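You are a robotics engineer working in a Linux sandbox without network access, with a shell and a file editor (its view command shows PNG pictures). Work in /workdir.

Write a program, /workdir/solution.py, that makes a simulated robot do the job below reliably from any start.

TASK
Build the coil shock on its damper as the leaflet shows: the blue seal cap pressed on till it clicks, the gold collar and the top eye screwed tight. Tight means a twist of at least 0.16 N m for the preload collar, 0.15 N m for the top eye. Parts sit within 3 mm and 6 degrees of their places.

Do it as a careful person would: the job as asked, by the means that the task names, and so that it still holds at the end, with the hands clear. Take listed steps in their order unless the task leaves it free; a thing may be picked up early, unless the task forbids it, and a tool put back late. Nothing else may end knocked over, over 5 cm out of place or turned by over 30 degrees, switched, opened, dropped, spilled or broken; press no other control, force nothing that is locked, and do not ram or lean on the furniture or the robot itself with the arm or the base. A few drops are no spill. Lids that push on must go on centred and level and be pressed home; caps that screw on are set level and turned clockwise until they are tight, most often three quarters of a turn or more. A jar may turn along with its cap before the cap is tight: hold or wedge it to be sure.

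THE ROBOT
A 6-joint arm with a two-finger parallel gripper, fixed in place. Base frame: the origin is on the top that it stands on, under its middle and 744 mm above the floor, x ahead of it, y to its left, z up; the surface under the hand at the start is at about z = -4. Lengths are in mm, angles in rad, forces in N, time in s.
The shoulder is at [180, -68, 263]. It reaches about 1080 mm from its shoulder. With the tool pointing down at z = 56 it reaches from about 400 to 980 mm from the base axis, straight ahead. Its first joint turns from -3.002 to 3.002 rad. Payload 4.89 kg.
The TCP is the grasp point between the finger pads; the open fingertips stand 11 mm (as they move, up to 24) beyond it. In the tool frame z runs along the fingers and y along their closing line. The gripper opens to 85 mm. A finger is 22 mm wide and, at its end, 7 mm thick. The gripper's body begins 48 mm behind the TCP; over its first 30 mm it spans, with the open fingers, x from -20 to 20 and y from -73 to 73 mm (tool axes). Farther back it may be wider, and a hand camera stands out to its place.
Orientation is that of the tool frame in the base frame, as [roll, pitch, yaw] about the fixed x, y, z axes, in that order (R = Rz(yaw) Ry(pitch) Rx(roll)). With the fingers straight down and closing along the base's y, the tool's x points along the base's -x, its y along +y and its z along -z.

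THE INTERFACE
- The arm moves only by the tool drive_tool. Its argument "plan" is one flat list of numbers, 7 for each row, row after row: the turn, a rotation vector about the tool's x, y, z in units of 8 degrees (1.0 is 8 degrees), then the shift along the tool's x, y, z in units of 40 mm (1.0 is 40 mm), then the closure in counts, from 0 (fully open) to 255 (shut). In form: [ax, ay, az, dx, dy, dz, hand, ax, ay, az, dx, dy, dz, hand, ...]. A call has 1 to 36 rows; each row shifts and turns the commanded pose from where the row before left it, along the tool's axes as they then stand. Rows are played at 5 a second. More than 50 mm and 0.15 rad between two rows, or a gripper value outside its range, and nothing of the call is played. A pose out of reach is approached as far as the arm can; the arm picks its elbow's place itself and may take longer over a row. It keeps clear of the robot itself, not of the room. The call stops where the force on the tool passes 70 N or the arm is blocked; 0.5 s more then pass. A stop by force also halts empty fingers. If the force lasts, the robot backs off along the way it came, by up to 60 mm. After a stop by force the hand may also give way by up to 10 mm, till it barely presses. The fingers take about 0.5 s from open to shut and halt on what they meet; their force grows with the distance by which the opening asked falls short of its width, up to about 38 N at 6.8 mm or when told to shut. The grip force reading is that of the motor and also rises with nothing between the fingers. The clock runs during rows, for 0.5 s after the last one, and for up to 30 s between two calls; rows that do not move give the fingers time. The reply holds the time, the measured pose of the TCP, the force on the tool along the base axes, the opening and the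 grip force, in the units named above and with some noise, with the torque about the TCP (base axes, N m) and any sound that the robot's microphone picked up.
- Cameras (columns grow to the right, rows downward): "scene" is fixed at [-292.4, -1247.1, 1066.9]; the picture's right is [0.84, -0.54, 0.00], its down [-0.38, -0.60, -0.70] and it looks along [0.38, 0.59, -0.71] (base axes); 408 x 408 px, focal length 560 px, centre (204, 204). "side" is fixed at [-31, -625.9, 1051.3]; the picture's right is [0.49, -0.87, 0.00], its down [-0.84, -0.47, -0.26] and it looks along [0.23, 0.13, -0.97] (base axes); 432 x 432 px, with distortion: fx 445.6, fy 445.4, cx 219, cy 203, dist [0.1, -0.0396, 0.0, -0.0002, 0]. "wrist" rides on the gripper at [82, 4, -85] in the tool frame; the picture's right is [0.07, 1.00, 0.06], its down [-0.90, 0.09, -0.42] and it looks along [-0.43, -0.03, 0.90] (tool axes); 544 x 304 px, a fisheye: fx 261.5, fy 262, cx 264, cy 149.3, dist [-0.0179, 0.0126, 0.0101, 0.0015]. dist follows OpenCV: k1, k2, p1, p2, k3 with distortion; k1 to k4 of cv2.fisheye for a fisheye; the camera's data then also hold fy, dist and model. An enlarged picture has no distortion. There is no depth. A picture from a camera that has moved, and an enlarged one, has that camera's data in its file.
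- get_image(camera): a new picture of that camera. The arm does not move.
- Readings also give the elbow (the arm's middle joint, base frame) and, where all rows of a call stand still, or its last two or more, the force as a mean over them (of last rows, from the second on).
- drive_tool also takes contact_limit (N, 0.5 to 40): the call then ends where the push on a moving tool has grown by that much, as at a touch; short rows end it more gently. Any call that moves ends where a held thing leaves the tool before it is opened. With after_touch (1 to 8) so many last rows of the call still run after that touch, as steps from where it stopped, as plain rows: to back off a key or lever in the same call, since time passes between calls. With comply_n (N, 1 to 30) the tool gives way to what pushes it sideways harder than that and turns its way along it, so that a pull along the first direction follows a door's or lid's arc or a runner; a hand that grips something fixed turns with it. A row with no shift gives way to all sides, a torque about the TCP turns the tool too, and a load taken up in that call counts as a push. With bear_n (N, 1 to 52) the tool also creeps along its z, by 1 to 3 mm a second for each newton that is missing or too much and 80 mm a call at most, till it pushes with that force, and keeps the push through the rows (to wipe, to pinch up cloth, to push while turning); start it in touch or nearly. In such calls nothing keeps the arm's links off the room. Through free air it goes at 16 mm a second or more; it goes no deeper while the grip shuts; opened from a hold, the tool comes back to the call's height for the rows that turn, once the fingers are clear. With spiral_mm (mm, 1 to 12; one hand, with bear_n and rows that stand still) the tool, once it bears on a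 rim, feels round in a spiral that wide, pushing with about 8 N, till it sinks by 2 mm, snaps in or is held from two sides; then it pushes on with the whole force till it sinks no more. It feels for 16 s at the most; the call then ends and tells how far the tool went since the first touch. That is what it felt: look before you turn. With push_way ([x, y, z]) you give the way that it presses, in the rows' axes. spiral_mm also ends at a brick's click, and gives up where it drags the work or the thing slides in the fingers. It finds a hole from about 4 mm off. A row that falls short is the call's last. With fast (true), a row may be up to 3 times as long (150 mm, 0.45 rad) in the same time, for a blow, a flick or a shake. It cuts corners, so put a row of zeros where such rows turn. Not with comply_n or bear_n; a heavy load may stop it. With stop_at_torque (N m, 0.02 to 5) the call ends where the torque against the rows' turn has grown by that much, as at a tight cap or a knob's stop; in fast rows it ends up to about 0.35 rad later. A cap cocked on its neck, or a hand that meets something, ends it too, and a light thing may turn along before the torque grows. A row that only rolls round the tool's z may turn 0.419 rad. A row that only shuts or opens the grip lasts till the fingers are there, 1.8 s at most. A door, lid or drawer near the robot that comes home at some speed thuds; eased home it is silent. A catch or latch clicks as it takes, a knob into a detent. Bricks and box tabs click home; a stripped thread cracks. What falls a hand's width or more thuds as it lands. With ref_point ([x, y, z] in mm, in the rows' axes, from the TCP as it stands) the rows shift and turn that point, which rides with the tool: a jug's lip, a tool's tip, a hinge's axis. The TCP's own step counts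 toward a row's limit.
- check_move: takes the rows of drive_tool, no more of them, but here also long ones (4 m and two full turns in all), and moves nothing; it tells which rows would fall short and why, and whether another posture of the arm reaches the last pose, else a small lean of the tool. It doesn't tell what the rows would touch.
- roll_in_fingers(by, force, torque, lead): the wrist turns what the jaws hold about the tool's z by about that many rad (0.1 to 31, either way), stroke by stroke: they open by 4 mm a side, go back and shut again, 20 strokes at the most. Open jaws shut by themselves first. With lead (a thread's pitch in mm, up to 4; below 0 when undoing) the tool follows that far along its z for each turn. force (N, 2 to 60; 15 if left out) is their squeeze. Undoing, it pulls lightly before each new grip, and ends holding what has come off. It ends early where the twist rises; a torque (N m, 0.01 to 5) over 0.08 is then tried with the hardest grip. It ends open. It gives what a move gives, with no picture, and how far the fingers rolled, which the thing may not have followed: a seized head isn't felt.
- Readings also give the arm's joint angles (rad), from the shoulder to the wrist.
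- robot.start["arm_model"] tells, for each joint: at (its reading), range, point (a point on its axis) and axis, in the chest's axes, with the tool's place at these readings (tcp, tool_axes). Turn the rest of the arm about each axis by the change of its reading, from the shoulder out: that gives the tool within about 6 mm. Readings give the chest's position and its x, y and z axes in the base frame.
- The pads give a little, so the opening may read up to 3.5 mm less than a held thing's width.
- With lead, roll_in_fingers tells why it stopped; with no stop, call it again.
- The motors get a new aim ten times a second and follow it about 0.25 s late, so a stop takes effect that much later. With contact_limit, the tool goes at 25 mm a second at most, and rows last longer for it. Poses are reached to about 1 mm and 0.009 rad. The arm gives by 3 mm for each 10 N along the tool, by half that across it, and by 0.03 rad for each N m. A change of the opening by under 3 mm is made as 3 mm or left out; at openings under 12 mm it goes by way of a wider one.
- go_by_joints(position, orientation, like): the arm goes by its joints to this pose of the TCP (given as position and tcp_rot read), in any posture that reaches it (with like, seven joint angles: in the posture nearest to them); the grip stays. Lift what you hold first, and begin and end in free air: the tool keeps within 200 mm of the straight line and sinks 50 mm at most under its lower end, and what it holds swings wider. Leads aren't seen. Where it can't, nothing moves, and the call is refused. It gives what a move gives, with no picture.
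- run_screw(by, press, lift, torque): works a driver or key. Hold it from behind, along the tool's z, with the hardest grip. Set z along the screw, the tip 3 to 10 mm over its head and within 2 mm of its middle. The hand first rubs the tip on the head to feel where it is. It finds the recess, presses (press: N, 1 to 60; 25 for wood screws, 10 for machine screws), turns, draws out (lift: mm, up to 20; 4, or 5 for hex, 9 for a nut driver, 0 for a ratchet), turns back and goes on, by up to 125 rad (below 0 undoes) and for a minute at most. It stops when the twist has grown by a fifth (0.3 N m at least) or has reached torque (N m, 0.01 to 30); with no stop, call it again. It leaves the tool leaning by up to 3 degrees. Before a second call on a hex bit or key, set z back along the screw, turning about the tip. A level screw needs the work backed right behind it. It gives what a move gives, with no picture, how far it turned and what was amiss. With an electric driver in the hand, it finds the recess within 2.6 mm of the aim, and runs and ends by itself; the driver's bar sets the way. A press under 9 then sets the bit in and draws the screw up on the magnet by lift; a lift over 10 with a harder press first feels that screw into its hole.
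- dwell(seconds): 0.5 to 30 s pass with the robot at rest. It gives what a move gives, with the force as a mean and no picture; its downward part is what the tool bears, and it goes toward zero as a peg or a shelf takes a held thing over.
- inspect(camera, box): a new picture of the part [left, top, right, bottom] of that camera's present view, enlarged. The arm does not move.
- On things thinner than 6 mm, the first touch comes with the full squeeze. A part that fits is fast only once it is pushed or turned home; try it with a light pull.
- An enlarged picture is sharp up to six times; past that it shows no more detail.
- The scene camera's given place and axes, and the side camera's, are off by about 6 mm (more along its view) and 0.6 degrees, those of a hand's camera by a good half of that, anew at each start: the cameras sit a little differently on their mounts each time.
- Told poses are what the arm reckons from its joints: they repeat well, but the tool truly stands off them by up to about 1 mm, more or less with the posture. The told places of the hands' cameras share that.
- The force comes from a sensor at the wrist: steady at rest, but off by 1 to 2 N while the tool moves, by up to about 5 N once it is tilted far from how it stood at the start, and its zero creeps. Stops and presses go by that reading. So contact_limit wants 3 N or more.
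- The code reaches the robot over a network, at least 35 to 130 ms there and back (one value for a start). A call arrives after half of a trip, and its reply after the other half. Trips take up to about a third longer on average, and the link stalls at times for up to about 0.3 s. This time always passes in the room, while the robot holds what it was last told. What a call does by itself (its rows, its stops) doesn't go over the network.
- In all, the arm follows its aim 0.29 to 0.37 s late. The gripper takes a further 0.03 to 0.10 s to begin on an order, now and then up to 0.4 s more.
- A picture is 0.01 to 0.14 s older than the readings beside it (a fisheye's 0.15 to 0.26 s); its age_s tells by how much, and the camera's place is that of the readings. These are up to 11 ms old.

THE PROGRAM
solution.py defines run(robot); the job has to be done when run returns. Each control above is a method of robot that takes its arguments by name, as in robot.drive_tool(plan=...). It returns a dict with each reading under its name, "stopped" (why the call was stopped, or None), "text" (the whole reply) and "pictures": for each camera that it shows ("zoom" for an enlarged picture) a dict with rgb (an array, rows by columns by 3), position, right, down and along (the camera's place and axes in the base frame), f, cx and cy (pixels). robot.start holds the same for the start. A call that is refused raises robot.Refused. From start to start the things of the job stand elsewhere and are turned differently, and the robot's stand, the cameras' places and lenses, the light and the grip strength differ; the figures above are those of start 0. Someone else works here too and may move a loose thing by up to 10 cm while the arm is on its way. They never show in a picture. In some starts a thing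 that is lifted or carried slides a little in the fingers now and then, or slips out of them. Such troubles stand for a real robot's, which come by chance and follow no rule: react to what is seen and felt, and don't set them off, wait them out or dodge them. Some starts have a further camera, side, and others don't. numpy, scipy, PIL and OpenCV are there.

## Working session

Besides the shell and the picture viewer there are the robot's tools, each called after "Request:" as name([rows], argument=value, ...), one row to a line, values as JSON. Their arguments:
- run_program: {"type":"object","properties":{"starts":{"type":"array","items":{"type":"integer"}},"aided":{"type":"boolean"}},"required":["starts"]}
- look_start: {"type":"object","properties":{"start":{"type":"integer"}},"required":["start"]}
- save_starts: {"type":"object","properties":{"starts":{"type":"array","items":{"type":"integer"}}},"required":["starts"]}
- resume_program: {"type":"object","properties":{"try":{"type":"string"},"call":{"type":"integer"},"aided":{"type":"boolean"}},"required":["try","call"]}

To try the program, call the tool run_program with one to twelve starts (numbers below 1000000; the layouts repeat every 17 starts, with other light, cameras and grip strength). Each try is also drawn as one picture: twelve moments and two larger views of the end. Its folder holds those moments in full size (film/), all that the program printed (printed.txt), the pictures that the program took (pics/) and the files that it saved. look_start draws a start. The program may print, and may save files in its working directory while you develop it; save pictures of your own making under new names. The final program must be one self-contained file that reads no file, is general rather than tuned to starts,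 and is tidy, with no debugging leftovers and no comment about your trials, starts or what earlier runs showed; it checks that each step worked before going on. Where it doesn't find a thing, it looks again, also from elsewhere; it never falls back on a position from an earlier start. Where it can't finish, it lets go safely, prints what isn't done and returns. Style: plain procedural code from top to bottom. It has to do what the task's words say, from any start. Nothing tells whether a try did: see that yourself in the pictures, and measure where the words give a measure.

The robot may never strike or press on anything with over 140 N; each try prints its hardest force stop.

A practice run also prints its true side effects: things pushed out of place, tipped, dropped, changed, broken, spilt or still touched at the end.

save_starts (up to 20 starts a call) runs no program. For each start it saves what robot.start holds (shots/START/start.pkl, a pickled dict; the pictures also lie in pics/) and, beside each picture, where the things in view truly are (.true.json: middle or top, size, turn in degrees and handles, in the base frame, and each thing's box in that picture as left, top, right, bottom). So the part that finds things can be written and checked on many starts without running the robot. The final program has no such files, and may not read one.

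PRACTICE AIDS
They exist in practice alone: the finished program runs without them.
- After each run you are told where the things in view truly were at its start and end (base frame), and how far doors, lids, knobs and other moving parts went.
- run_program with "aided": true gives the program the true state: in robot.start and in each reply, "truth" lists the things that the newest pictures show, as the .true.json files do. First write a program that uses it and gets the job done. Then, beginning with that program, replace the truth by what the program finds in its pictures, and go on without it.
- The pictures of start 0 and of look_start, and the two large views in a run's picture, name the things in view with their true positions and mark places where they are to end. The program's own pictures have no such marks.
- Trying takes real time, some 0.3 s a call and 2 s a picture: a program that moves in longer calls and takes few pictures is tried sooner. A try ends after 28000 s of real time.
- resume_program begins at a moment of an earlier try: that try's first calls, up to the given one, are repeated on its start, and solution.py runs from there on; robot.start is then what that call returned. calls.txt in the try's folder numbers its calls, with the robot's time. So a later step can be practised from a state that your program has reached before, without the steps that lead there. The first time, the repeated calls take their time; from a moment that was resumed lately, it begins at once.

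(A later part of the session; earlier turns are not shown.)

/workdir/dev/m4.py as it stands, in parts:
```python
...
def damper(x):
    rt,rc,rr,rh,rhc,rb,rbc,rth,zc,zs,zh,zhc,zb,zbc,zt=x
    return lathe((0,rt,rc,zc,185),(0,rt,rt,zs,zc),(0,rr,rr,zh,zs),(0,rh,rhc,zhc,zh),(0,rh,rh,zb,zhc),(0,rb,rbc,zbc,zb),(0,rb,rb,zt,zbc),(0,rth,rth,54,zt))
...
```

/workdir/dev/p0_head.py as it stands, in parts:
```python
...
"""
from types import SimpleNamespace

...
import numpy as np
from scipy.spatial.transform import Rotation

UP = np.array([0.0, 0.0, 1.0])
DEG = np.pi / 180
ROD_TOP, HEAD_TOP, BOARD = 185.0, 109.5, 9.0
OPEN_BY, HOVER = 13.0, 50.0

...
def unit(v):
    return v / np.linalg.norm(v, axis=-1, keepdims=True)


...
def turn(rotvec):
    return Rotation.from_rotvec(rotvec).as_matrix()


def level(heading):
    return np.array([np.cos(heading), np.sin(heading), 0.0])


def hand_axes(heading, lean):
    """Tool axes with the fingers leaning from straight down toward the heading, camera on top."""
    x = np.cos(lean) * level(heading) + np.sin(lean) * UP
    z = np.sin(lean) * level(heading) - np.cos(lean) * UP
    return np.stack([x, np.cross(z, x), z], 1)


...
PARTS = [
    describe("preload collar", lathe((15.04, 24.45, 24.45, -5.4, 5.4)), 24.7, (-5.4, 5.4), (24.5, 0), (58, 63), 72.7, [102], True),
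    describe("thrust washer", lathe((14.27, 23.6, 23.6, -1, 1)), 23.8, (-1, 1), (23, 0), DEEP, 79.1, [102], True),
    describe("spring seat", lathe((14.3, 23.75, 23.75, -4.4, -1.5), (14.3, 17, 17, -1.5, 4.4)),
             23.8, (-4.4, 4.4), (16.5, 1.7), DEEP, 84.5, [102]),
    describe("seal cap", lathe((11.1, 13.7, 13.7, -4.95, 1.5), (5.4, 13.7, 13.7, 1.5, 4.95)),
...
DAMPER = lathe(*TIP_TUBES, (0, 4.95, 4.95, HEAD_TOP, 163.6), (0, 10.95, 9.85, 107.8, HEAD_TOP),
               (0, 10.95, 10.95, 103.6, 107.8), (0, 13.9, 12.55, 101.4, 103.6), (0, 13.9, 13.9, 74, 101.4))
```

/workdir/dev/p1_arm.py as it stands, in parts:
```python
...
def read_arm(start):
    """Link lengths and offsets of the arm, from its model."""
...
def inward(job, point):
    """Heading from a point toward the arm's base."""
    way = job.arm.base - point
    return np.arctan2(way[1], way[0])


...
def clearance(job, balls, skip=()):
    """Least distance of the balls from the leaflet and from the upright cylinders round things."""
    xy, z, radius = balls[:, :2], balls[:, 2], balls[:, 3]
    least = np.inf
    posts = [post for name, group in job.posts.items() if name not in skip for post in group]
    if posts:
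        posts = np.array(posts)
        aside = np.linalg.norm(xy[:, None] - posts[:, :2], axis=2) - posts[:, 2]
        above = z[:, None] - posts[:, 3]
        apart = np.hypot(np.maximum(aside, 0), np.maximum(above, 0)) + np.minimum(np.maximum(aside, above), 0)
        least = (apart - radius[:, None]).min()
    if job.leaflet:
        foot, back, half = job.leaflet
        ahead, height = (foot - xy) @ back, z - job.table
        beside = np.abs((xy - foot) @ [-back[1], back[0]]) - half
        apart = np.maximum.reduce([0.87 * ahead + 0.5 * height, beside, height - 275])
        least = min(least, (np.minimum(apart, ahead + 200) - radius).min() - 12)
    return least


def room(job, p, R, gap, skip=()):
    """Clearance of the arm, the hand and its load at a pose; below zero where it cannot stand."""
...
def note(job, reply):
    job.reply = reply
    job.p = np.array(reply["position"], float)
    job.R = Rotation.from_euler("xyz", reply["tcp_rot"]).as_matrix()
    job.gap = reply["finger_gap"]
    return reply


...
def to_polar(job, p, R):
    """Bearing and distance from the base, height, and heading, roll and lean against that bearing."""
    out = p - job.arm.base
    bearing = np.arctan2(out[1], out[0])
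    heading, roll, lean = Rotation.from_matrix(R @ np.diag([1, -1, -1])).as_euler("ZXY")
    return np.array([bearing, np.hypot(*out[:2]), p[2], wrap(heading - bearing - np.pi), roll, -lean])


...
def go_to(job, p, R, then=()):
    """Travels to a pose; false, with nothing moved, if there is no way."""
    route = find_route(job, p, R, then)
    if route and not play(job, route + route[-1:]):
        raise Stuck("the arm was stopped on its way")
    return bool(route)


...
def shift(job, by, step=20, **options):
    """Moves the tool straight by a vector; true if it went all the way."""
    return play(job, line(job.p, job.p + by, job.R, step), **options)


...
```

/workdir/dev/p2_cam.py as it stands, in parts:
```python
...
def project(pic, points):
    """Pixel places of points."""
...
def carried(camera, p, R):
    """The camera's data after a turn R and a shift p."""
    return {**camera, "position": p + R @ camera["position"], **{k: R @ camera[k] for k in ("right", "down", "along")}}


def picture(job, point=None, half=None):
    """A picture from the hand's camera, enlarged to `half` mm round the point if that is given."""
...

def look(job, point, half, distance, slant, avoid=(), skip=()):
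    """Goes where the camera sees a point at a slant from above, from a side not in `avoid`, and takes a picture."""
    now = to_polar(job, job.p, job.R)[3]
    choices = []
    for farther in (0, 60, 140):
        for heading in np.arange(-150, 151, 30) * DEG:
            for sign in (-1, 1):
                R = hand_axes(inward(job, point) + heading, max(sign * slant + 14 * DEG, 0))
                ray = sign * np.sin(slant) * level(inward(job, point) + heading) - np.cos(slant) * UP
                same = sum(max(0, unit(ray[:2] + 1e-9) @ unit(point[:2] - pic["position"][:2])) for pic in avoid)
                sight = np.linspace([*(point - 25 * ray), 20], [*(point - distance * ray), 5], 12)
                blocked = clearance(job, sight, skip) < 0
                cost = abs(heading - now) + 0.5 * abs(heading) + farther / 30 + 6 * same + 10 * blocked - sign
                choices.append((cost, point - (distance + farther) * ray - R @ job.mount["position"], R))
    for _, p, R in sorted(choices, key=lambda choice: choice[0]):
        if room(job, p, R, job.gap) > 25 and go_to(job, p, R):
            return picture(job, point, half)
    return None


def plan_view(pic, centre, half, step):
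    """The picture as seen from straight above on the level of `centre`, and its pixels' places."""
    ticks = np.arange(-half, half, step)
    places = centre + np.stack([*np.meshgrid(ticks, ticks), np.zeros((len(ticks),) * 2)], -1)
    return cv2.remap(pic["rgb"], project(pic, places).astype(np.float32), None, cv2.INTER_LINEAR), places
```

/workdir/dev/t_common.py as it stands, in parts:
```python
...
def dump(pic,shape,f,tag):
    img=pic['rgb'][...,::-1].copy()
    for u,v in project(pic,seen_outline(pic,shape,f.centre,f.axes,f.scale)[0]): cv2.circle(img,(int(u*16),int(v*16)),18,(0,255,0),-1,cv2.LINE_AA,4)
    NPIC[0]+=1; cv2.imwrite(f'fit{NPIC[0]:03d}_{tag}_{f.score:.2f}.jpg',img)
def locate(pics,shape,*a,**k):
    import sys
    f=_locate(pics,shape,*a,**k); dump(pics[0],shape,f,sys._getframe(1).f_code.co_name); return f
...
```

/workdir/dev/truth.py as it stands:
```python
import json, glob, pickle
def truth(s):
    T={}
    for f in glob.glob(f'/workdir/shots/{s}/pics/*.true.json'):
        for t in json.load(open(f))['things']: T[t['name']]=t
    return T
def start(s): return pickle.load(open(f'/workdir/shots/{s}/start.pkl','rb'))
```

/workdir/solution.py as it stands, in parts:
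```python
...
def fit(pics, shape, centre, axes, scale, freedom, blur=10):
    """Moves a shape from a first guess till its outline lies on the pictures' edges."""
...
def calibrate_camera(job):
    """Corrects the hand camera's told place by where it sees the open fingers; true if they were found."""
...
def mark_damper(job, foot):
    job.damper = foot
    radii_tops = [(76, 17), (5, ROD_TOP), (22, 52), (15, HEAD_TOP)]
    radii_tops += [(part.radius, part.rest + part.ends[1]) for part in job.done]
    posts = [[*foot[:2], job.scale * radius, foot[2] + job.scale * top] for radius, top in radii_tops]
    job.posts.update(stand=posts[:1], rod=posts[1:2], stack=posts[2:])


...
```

View /tmp/a.png

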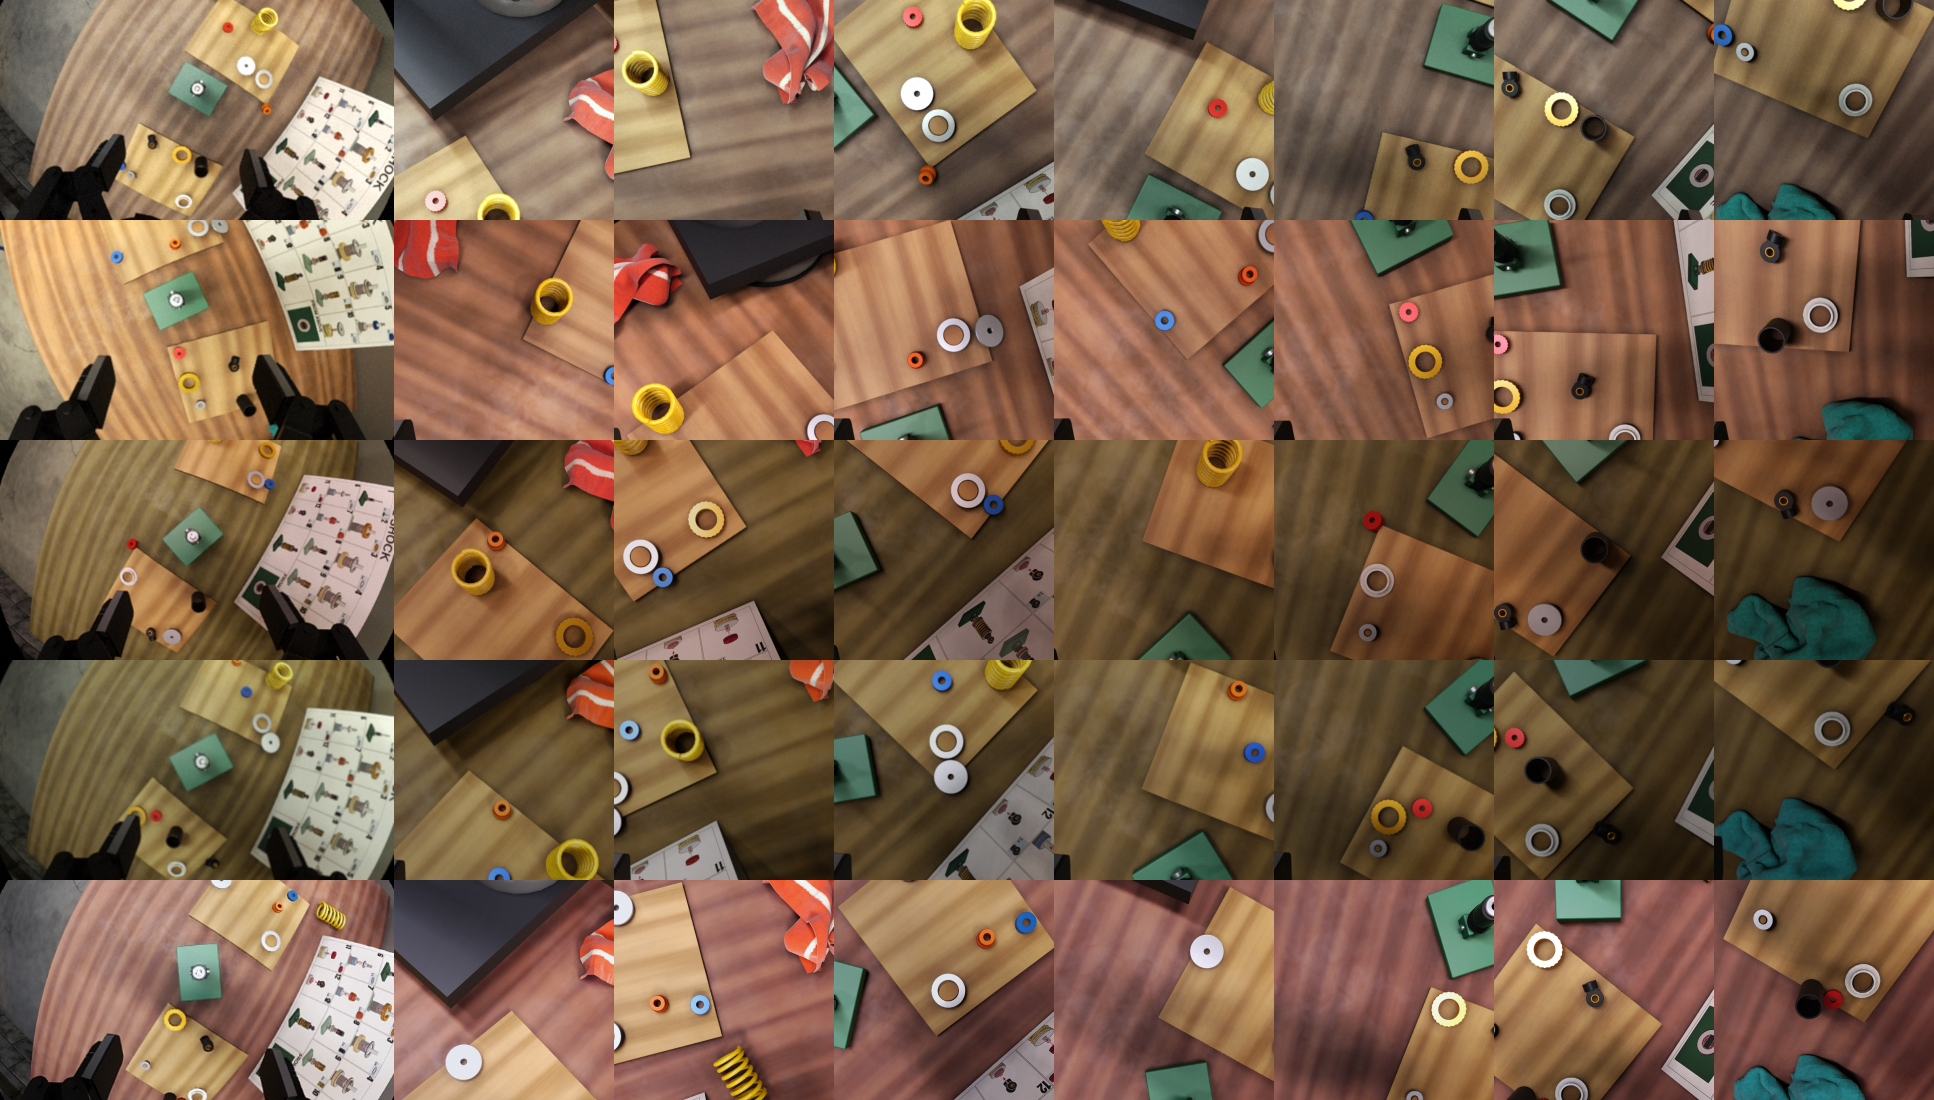

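View /tmp/b.png

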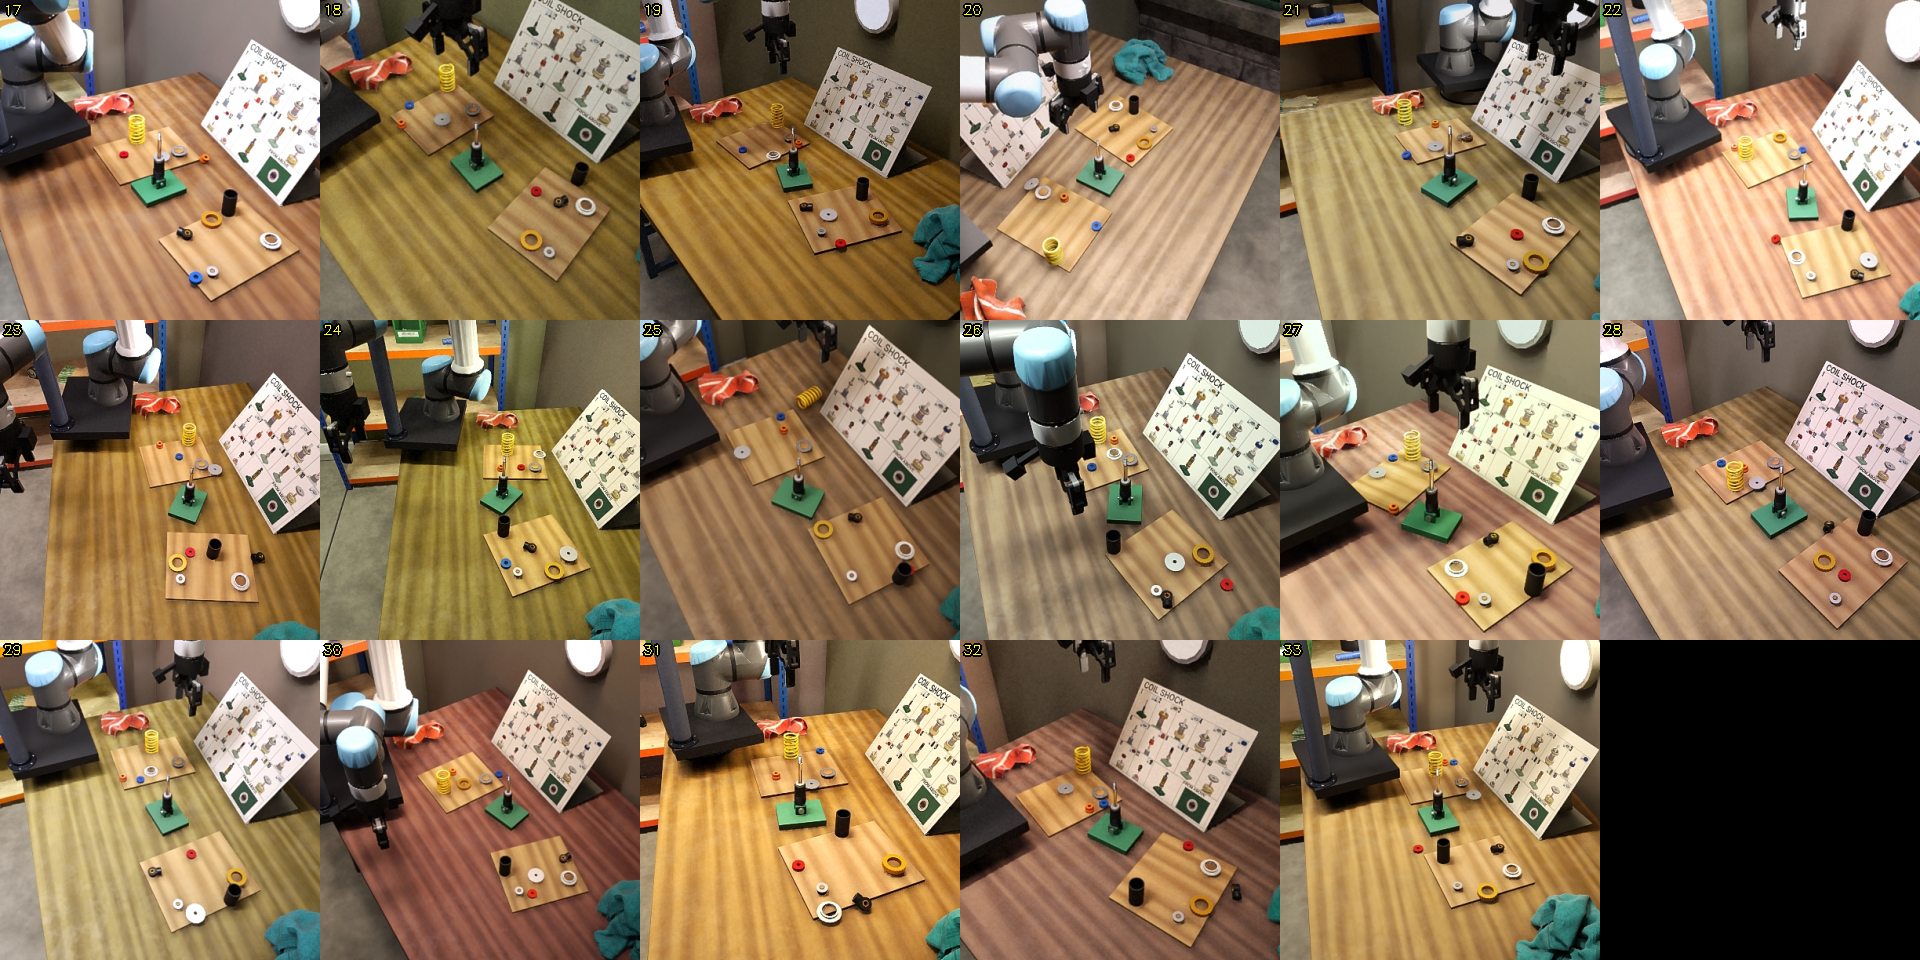

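```bash
cd /workdir && cat > dev/p4_survey.py <<'EOF'


# ---------------------------------------------------------------- finding the damper and the leaflet

def green_spots(job, pic):
    """Places in a picture that may be the damper's green stand, as (doubt, place)."""
    image, places = plan_view(pic, job.arm.base * [1, 1, 0] + (job.table + 12) * UP, 1000, 4)
    hue, saturation, value = cv2.split(cv2.cvtColor(image.astype(np.float32) / 255, cv2.COLOR_RGB2HSV))
    green = np.uint8((hue > 95) & (hue < 185) & (saturation > 0.16) & (value > 0.1))
    green = cv2.morphologyEx(green, cv2.MORPH_OPEN, np.ones((3, 3)))
    wood = ((hue < 70) | (hue > 320)) & (saturation > 0.15)
    count, labels = cv2.connectedComponents(cv2.morphologyEx(green, cv2.MORPH_CLOSE, np.ones((11, 11))))
    spots = []
    for label in range(1, count):
        blob = labels == label
        (u, v), sides, _ = cv2.minAreaRect(np.argwhere(blob)[:, ::-1])
        border = (cv2.dilate(np.uint8(blob), np.ones((15, 15))) > 0) & ~blob
        doubt = np.abs(np.log(4 * (np.sort(sides) + 1) / [98, 128])).sum() + 1 - wood[border].mean()
        doubt += max(0, np.median(hue[blob]) - 160) / 20
        if doubt < 1.3:
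            spots.append((doubt, places[int(v), int(u)] - 12 * UP))
    return spots


def find_leaflet(job, pics):
    """Foot, backward direction and half width of the white leaflet that leans beside the damper."""
    across, up = (grid.ravel() for grid in np.meshgrid(np.arange(-1.15, 1.2, 0.1), np.arange(-0.15, 1.2, 0.1)))
    on_paper = np.where((np.abs(across) < 1) & (up > 0) & (up < 1), 1, -1)
    face = np.stack([up * LEAFLET[1], across * LEAFLET[0] / 2, up * LEAFLET[2]], 1)
    whiteness = []
    for pic in pics:
        paper = cv2.morphologyEx(pic["rgb"].min(2), cv2.MORPH_CLOSE, np.ones((5, 5)))
        whiteness.append(np.clip((paper / np.percentile(paper, 97) - 0.7) * 5, -1, 1).astype(np.float32))

    def score(pose):
        points = face @ turn(pose[2] * UP).T + [*pose[:2], job.table]
        return sum(cv2.remap(white, project(pic, points)[None].astype(np.float32), None, cv2.INTER_LINEAR)[0] @ on_paper
                   for pic, white in zip(pics, whiteness))

    poses = [np.r_[(job.damper + distance * level(heading))[:2], heading]
             for heading in np.arange(0, 360, 10) * DEG for distance in range(150, 400, 40)]
    best = max(poses, key=score)
    for step in np.geomspace(40, 3, 24):
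        best = max((best + step * (np.array(move) - 1) * [1, 1, 0.004] for move in np.ndindex(3, 3, 3)), key=score)
    return best[:2], level(best[2])[:2], LEAFLET[0] / 2
EOF
sed -i 's/^OPEN_BY, HOVER = 13.0, 50.0/OPEN_BY, HOVER = 13.0, 50.0\nLEAFLET = (420.0, 193.0, 265.0)/' dev/p0_head.py
cat > dev/m6.py <<'EOF'
exec(open('dev/lib.py').read())
import sys,time; sys.path.insert(0,'dev')
from truth import *
for s in [*range(34),500000,777777,999999]:
    st=start(s); T=truth(s); job=SimpleNamespace(arm=read_arm(st),table=-4.)
    d=np.array(T['shock damper']['centre']); o=[]
    for cam in ('scene','side','wrist'):
        sp=sorted(green_spots(job,st['pictures'][cam]),key=lambda e:e[0])
        o.append([(round(float(a),2),round(np.hypot(*(p-d)[:2]))) for a,p in sp])
    job.damper=d; L=T.get('shock leaflet'); r=''
    if L:
        b=level(np.radians(L['yaw']+90))[:2]; b*=np.sign(b@(np.array(L['centre'])-d)[:2]); f=np.array(L['centre'][:2])-L['size'][1]/2*b
        foot,back,h=find_leaflet(job,[st['pictures']['scene']])
        r=(L['size'],round((foot-f)@b),round((foot-f)@[-b[1],b[0]]),round(np.degrees(np.arcsin(b[0]*back[1]-b[1]*back[0]))))
    print(s,o,r)
EOF
time python3 dev/m6.py
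```

```text
0 [[(0.16, 26), (1.04, 298)], [(0.41, 6)], []] 
1 [[(0.19, 14), (0.47, 324)], [(0.54, 11)], [(0.15, 10), (1.11, 335)]] ([420.0, 193.0, 265.0], -20, -15, 4)
2 [[(0.14, 16), (1.15, 295)], [(0.18, 2), (0.79, 288)], [(1.01, 291)]] ([420.0, 193.0, 265.0], 11, -10, 1)
3 [[(0.12, 1), (0.76, 347)], [(0.16, 5), (1.01, 318), (1.08, 486)], [(0.09, 7), (1.15, 496)]] ([420.0, 193.0, 265.0], -6, -4, -1)
4 [[(0.09, 9), (0.48, 316)], [(0.1, 2), (0.74, 311), (1.23, 459)], []] 
5 [[(0.11, 21)], [(0.1, 10), (0.84, 234)], [(0.82, 18)]] 
6 [[(0.16, 9), (0.9, 276)], [(0.09, 6)], [(0.74, 20), (0.94, 275)]] ([420.0, 193.0, 265.0], -13, 9, -2)
7 [[(0.12, 14), (0.69, 318)], [(1.19, 23)], [(0.86, 15), (0.92, 344)]] 
8 [[(0.21, 21), (1.01, 325)], [(0.08, 10)], [(0.22, 11)]] 
9 [[(0.31, 12), (0.91, 295)], [(0.11, 7)], []] ([420.0, 193.0, 265.0], 1, 0, 1)
10 [[(0.13, 10)], [(0.09, 9), (1.05, 294)], []] ([420.0, 193.0, 265.0], -17, -2, -1)
11 [[(0.18, 9), (0.35, 288)], [(0.05, 3), (1.17, 261)], [(0.49, 11), (0.84, 275)]] ([420.0, 193.0, 265.0], -5, -13, 2)
12 [[(0.11, 5), (0.83, 287)], [(0.11, 1)], [(0.37, 8), (1.05, 275)]] ([420.0, 193.0, 265.0], 142, -64, 45)
13 [[(0.12, 12), (0.43, 222)], [(0.2, 1), (1.16, 183)], [(0.27, 14)]] 
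14 [[(0.13, 15), (1.05, 352)], [(0.09, 8)], [(0.09, 10), (0.64, 348)]] 
15 [[(0.15, 4), (1.01, 249)], [(0.06, 4), (1.1, 247), (1.21, 472)], []] ([420.0, 193.0, 265.0], 6, 13, 2)
16 [[(0.12, 20), (0.99, 279)], [(0.08, 9), (1.17, 303)], [(0.76, 322)]] ([420.0, 193.0, 265.0], -34, 3, 0)
17 [[(0.14, 8), (0.95, 309)], [(0.15, 5)], [(0.14, 7), (1.21, 330)]] 
18 [[(0.16, 10), (1.05, 317)], [(0.17, 7)], [(0.19, 6), (1.02, 327)]] 
19 [[(0.18, 34), (0.9, 301)], [(0.34, 3), (0.9, 292)], [(0.15, 7)]] ([420.0, 193.0, 265.0], 6, 35, 2)
20 [[(0.07, 7)], [(0.17, 11), (0.95, 341)], []] 
21 [[(0.27, 23), (1.06, 325)], [(0.08, 11), (1.08, 307)], [(0.26, 7)]] ([420.0, 193.0, 265.0], -1, 39, 4)
22 [[(0.13, 18), (1.11, 236)], [(0.15, 8), (1.23, 228)], [(0.46, 16), (1.14, 223)]] ([420.0, 193.0, 265.0], -25, -15, 0)
23 [[(0.13, 16), (1.07, 252)], [(0.1, 6), (1.11, 274)], [(0.24, 6)]] 
24 [[(0.16, 5), (0.45, 321)], [(0.1, 3)], [(0.41, 50)]] 
25 [[(0.08, 17), (0.69, 295)], [(0.59, 7)], [(0.72, 308), (1.02, 47)]] ([420.0, 193.0, 265.0], -35, 7, -1)
26 [[(0.22, 7), (0.98, 267)], [(0.08, 7), (1.07, 265), (1.22, 475)], [(0.29, 5), (1.02, 305)]] 
27 [[(0.27, 7), (0.45, 309)], [(0.12, 10)], [(0.1, 1), (0.85, 321)]] ([420.0, 193.0, 265.0], -5, 11, 1)
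28 [[(0.17, 8), (0.92, 270)], [(0.07, 9), (1.21, 280)], [(0.39, 12), (0.76, 286)]] ([420.0, 193.0, 265.0], 5, 17, 4)
29 [[(0.13, 10), (1.19, 265)], [(0.2, 7)], [(0.83, 19), (0.83, 269)]] ([420.0, 193.0, 265.0], -42, -4, 1)
30 [[(0.11, 9), (0.69, 184)], [(0.15, 6)], [(0.23, 6)]] 
31 [[(0.15, 1), (0.75, 338), (1.25, 457)], [(0.89, 22), (1.23, 339)], []] 
32 [[(0.15, 10), (0.36, 245)], [(0.08, 7)], [(0.91, 18), (1.29, 251)]] ([420.0, 193.0, 265.0], -27, 0, 2)
33 [[(0.16, 34), (0.6, 302)], [(0.08, 3)], [(1.08, 307)]] ([420.0, 193.0, 265.0], 7, 41, 4)
500000 [[(0.15, 18), (0.82, 203)], [(0.17, 4), (0.96, 184)], [(0.33, 10)]] ([420.0, 193.0, 265.0], -14, 22, 0)
777777 [[(0.31, 20), (0.73, 309)], [(0.2, 10)], [(0.31, 3), (0.79, 313)]] ([420.0, 193.0, 265.0], 3, 12, -1)
999999 [[(0.12, 3), (1.13, 300)], [(0.08, 6)], [(0.85, 34), (1.04, 308)]] ([420.0, 193.0, 265.0], -16, -2, -6)
real	0m3.301s
user	0m2.858s
sys	0m0.776s
```

```bash
cd /workdir && cat > dev/p4_survey.py <<'EOF'


# ---------------------------------------------------------------- finding the damper and the leaflet

def whiteness(pic):
    """From -1 to 1 for each pixel: how much it looks like paper."""
    paper = cv2.morphologyEx(pic["rgb"].min(2), cv2.MORPH_CLOSE, np.ones((5, 5)))
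    return np.float32(np.clip((paper / np.percentile(paper, 98) - 0.7) * 5, -1, 1))


def green_spots(job, pic):
    """Places in a picture that may be the damper's green stand, as (doubt, place)."""
    places = grid(job.arm.base * [1, 1, 0] + (job.table + 12) * UP, 1000, 4)
    hue, saturation, value = cv2.split(cv2.cvtColor(sample(pic, np.float32(pic["rgb"]) / 255, places), cv2.COLOR_RGB2HSV))
    green = np.uint8((hue > 95) & (hue < 185) & (saturation > 0.16) & (value > 0.1))
    green = cv2.morphologyEx(green, cv2.MORPH_OPEN, np.ones((3, 3)))
    on_paper = sample(pic, whiteness(pic), places) > 0.5
    count, labels = cv2.connectedComponents(cv2.morphologyEx(green, cv2.MORPH_CLOSE, np.ones((11, 11))))
    spots = []
    for label in range(1, count):
        blob = labels == label
        (u, v), sides, _ = cv2.minAreaRect(np.argwhere(blob)[:, ::-1])
        border = (cv2.dilate(np.uint8(blob), np.ones((15, 15))) > 0) & ~blob
        doubt = np.abs(np.log(4 * (np.sort(sides) + 1) / [98, 128])).sum() + on_paper[border].mean()
        doubt += max(0, np.median(hue[blob]) - 160) / 20
        if doubt < 1.3:
            spots.append((doubt, places[int(v), int(u)] - 12 * UP))
    return sorted(spots, key=lambda spot: spot[0])


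def overview(job, point, headings=(0,)):
    """Wide pictures from high above a point, or from as near to that as the arm gets."""
    out = (point - job.arm.base) * [1, 1, 0]
    place = point - out + unit(out) * np.clip(np.linalg.norm(out), 420, 700)
    place[2] = job.table + 460
    pics = []
    for heading in headings:
        R = hand_axes(inward(job, point) + heading * DEG, 22 * DEG)
        if go_to(job, place - R @ job.mount["position"], R):
            pics.append(picture(job))
    return pics


def find_leaflet(job, pics):
    """The middle of the leaflet's lower edge and the way that it leans: a straight step from table to paper."""
    heading, distance, along = np.meshgrid(np.arange(0, 360, 2) * DEG, np.arange(110, 420, 5.0), np.arange(-420, 421, 20.0),
                                           indexing="ij")
    x, y = distance * np.cos(heading) - along * np.sin(heading), distance * np.sin(heading) + along * np.cos(heading)
    places = job.damper + np.stack([x, y, 0 * x], -1)
    votes = np.array([sample(pic, whiteness(pic), places) for pic in pics])
    paper = np.where(votes.max(0) > 0, votes.max(0), votes.min(0))
    step = np.minimum(np.minimum(paper[:, 9:-7], paper[:, 16:] + 1), -np.maximum(paper[:, 7:-9], paper[:, :-16]))
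    score = uniform_filter1d(np.maximum(step, 0), int(LEAFLET_WIDTH / 20), mode="constant")
    i, j, k = np.unravel_index(score.argmax(), score.shape)
    return (places[i, j + 8, k, :2], level(heading[i, j, k])[:2]) if score.max() > 0.25 else None


def measure_damper(job, near):
    """Foot and scale of the damper from pictures taken round it; None if it is not there."""
    pics, rays, scale = [], [], 1.03
    for heading in inward(job, near) + np.array([0, 65, -65, 115, -115]) * DEG:
        R = hand_axes(heading, 60 * DEG)
        if len(pics) == 3 or not go_to(job, near + 190 * UP - 100 * level(heading), R):
            continue
        if job.mount is job.told_mount:
            calibrate_camera(job)
        pic = picture(job, near + 140 * UP, 70)
        guesses = [(near + depth * unit(near + 140 * UP - pic["position"]), np.eye(3)) for depth in range(-30, 31, 10)]
        found = locate([pic], DAMPER, guesses, scale, 24, [3, 3, 3, 0, 0, 0, 0])
        if found.score > 0.5:
            pics.append(pic)
            rays.append(found.centre - pic["position"])
    if len(pics) < 2:
        return None
    rows = np.vstack([np.c_[np.eye(3), -ray] for ray in rays])
    *foot, stretch = np.linalg.lstsq(rows, np.concatenate([pic["position"] for pic in pics]), rcond=None)[0]
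    found = fit(pics, DAMPER, np.array(foot), np.eye(3), scale * stretch, [2, 2, 2, 0, 0, 0, 0.02])
    return found if found.score > 0.4 else None
EOF
python3 - <<'EOF'
s=open('dev/p0_head.py').read()
s=s.replace("LEAFLET = (420.0, 193.0, 265.0)","LEAFLET_WIDTH = 420.0").replace("from scipy.spatial","from scipy.ndimage import uniform_filter1d\nfrom scipy.spatial")
open('dev/p0_head.py','w').write(s)
s=open('dev/p1_arm.py').read()
s=s.replace("foot, back, half = job.leaflet","foot, back = job.leaflet").replace("back[0]]) - half","back[0]]) - LEAFLET_WIDTH / 2")
open('dev/p1_arm.py','w').write(s)
s=open('dev/p2_cam.py').read()
s=s[:s.index('def look(')]+'''def look(job, point, half, distance, slant, avoid=(), skip=()):
    """Goes where the camera sees a point at a slant from above, from a side not in `avoid`, and takes a picture."""
    now = to_polar(job, job.p, job.R)[3]
    choices = []
    for farther, flatter, heading, sign in product((0, 60, 140), (0, 0.25, 0.5), np.arange(-150, 151, 30) * DEG, (-1, 1)):
        angle = sign * (slant + flatter)
        R = hand_axes(inward(job, point) + heading, max(angle + 14 * DEG, 0))
        ray = np.sin(angle) * level(inward(job, point) + heading) - np.cos(angle) * UP
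        same = sum(max(0, unit(ray[:2]) @ unit(point[:2] - pic["position"][:2])) for pic in avoid)
        sight = np.linspace([*(point - 25 * ray), 20], [*(point - distance * ray), 5], 12)
        blocked = half < 100 and clearance(job, sight, [*skip, "unseen"]) < 0
        cost = abs(heading - now) + 0.5 * abs(heading) + farther / 30 + 10 * flatter + 6 * same + 10 * blocked - sign
        choices.append((cost, point - (distance + farther) * ray - R @ job.mount["position"], R))
    for _, p, R in sorted(choices, key=lambda choice: choice[0]):
        if room(job, p, R, job.gap) > 25 and go_to(job, p, R):
            return picture(job, point, half)
    return None


def grid(centre, half, step):
    """Places on a level square round a centre."""
    ticks = np.arange(-half, half, step)
    return centre + np.stack([*np.meshgrid(ticks, ticks), np.zeros((len(ticks),) * 2)], -1)


def sample(pic, image, places):
    """The values that an image, laid out like the picture, has at places; zero outside it."""
    pixels = np.float32(project(pic, places)).reshape(-1, places.shape[-2], 2)
    return cv2.remap(image, pixels, None, cv2.INTER_LINEAR).reshape(places.shape[:-1] + image.shape[2:])
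'''
open('dev/p2_cam.py','w').write(s)
s=open('dev/p0_head.py').read().replace("from types","from itertools import product\nfrom types"); open('dev/p0_head.py','w').write(s)
open('dev/t_collect.py','w').write('''
def slim(p): return {k:v for k,v in p.items() if k!='edges'}
def run(robot):
    job = SimpleNamespace(robot=robot, arm=read_arm(robot.start), closure=0.0, posts={}, places={}, done=[], leaflet=None, table=-4.0, load=[], scale=1.1)
    note(job, robot.start)
    job.mount = job.told_mount = carried(robot.start["pictures"]["wrist"], -job.R.T @ job.p, job.R.T)
    T={t['name']:t for t in robot.start['truth']}
    def upd(): T.update({t['name']:t for t in robot.get_image(camera='wrist')['truth']})
    out={'truth':T,'tiles':[],'close':{},'fixed':robot.start['pictures'],'arm':job.arm}
    near=min((s for p in robot.start['pictures'].values() for s in green_spots(job,p)),key=lambda s:s[0])[1]
    shift(job,max(0,340-job.p[2])*UP,35)
    pics=overview(job,near,(-60,0,60)); out['over']=pics; upd()
    near=min((s for p in pics for s in green_spots(job,p)),key=lambda s:s[0])[1]
    mark_damper(job,near); job.leaflet=find_leaflet(job,pics)
    D=np.array(T['shock damper']['centre']); D[2]=T['shock damper']['foot_top_z'][0]
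    L=T.get('shock leaflet')
    if L:
        b=level(np.radians(L['yaw']+90))[:2]; b*=np.sign(b@(np.array(L['centre'])-D)[:2]); f=np.array(L['centre'][:2])-96.5*b
        if job.leaflet: foot,back=job.leaflet; print('leaflet err',round((foot-f)@b),round((foot-f)@[-b[1],b[0]]),round(np.degrees(np.arcsin(b[0]*back[1]-b[1]*back[0]))))
        else: print('no leaflet')
        job.leaflet=(f,b)
    job.posts['unseen']=[[0,0,2000,job.table+100]]
    f=measure_damper(job,near); print('near err',near-D,'damper',f and (f.centre-D,round(f.scale*185-T['shock damper']['size'][2],1),round(f.score,2)),job.mount['position']-job.told_mount['position'])
    job.scale=T['shock damper']['size'][2]/185; job.table=D[2]; mark_damper(job,D)
    foot,back=job.leaflet; v=np.r_[back,0]; u=np.cross(UP,v)
    for a,b in ((-330,-120),(-330,110),(-120,110),(-120,-120),(120,-120),(120,110),(330,110),(330,-120)):
        c=D+a*u+b*v+15*UP; p=look(job,c,175,400,12*DEG)
        if p is None: print('no tile',a,b)
        else: out['tiles'].append((c,p))
    upd(); del job.posts['unseen']
    for part in PARTS:
        if part.name in T: t=T[part.name]; job.posts[part.name]=[[*t['centre'][:2],t['size'][0]/2+(25 if t['tilt']>45 else 0),t['foot_top_z'][1]]]
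    for part in sorted([p for p in PARTS if p.name in T],key=lambda p:-np.dot(T[p.name]['centre'],u)):
        c=np.array(T[part.name]['centre'])
        out['close'][part.name]=look(job,c,job.scale*np.hypot(part.radius,part.ends[0])+22,190+part.ends[1],28*DEG,skip=[part.name])
    out['job']={k:v for k,v in vars(job).items() if k!='robot'}
    pickle.dump(out,open('data.pkl','wb'))
''')
EOF
cat dev/p[0-9]_*.py dev/t_common.py dev/t_collect.py > solution.py
```

```text
(no output)
```

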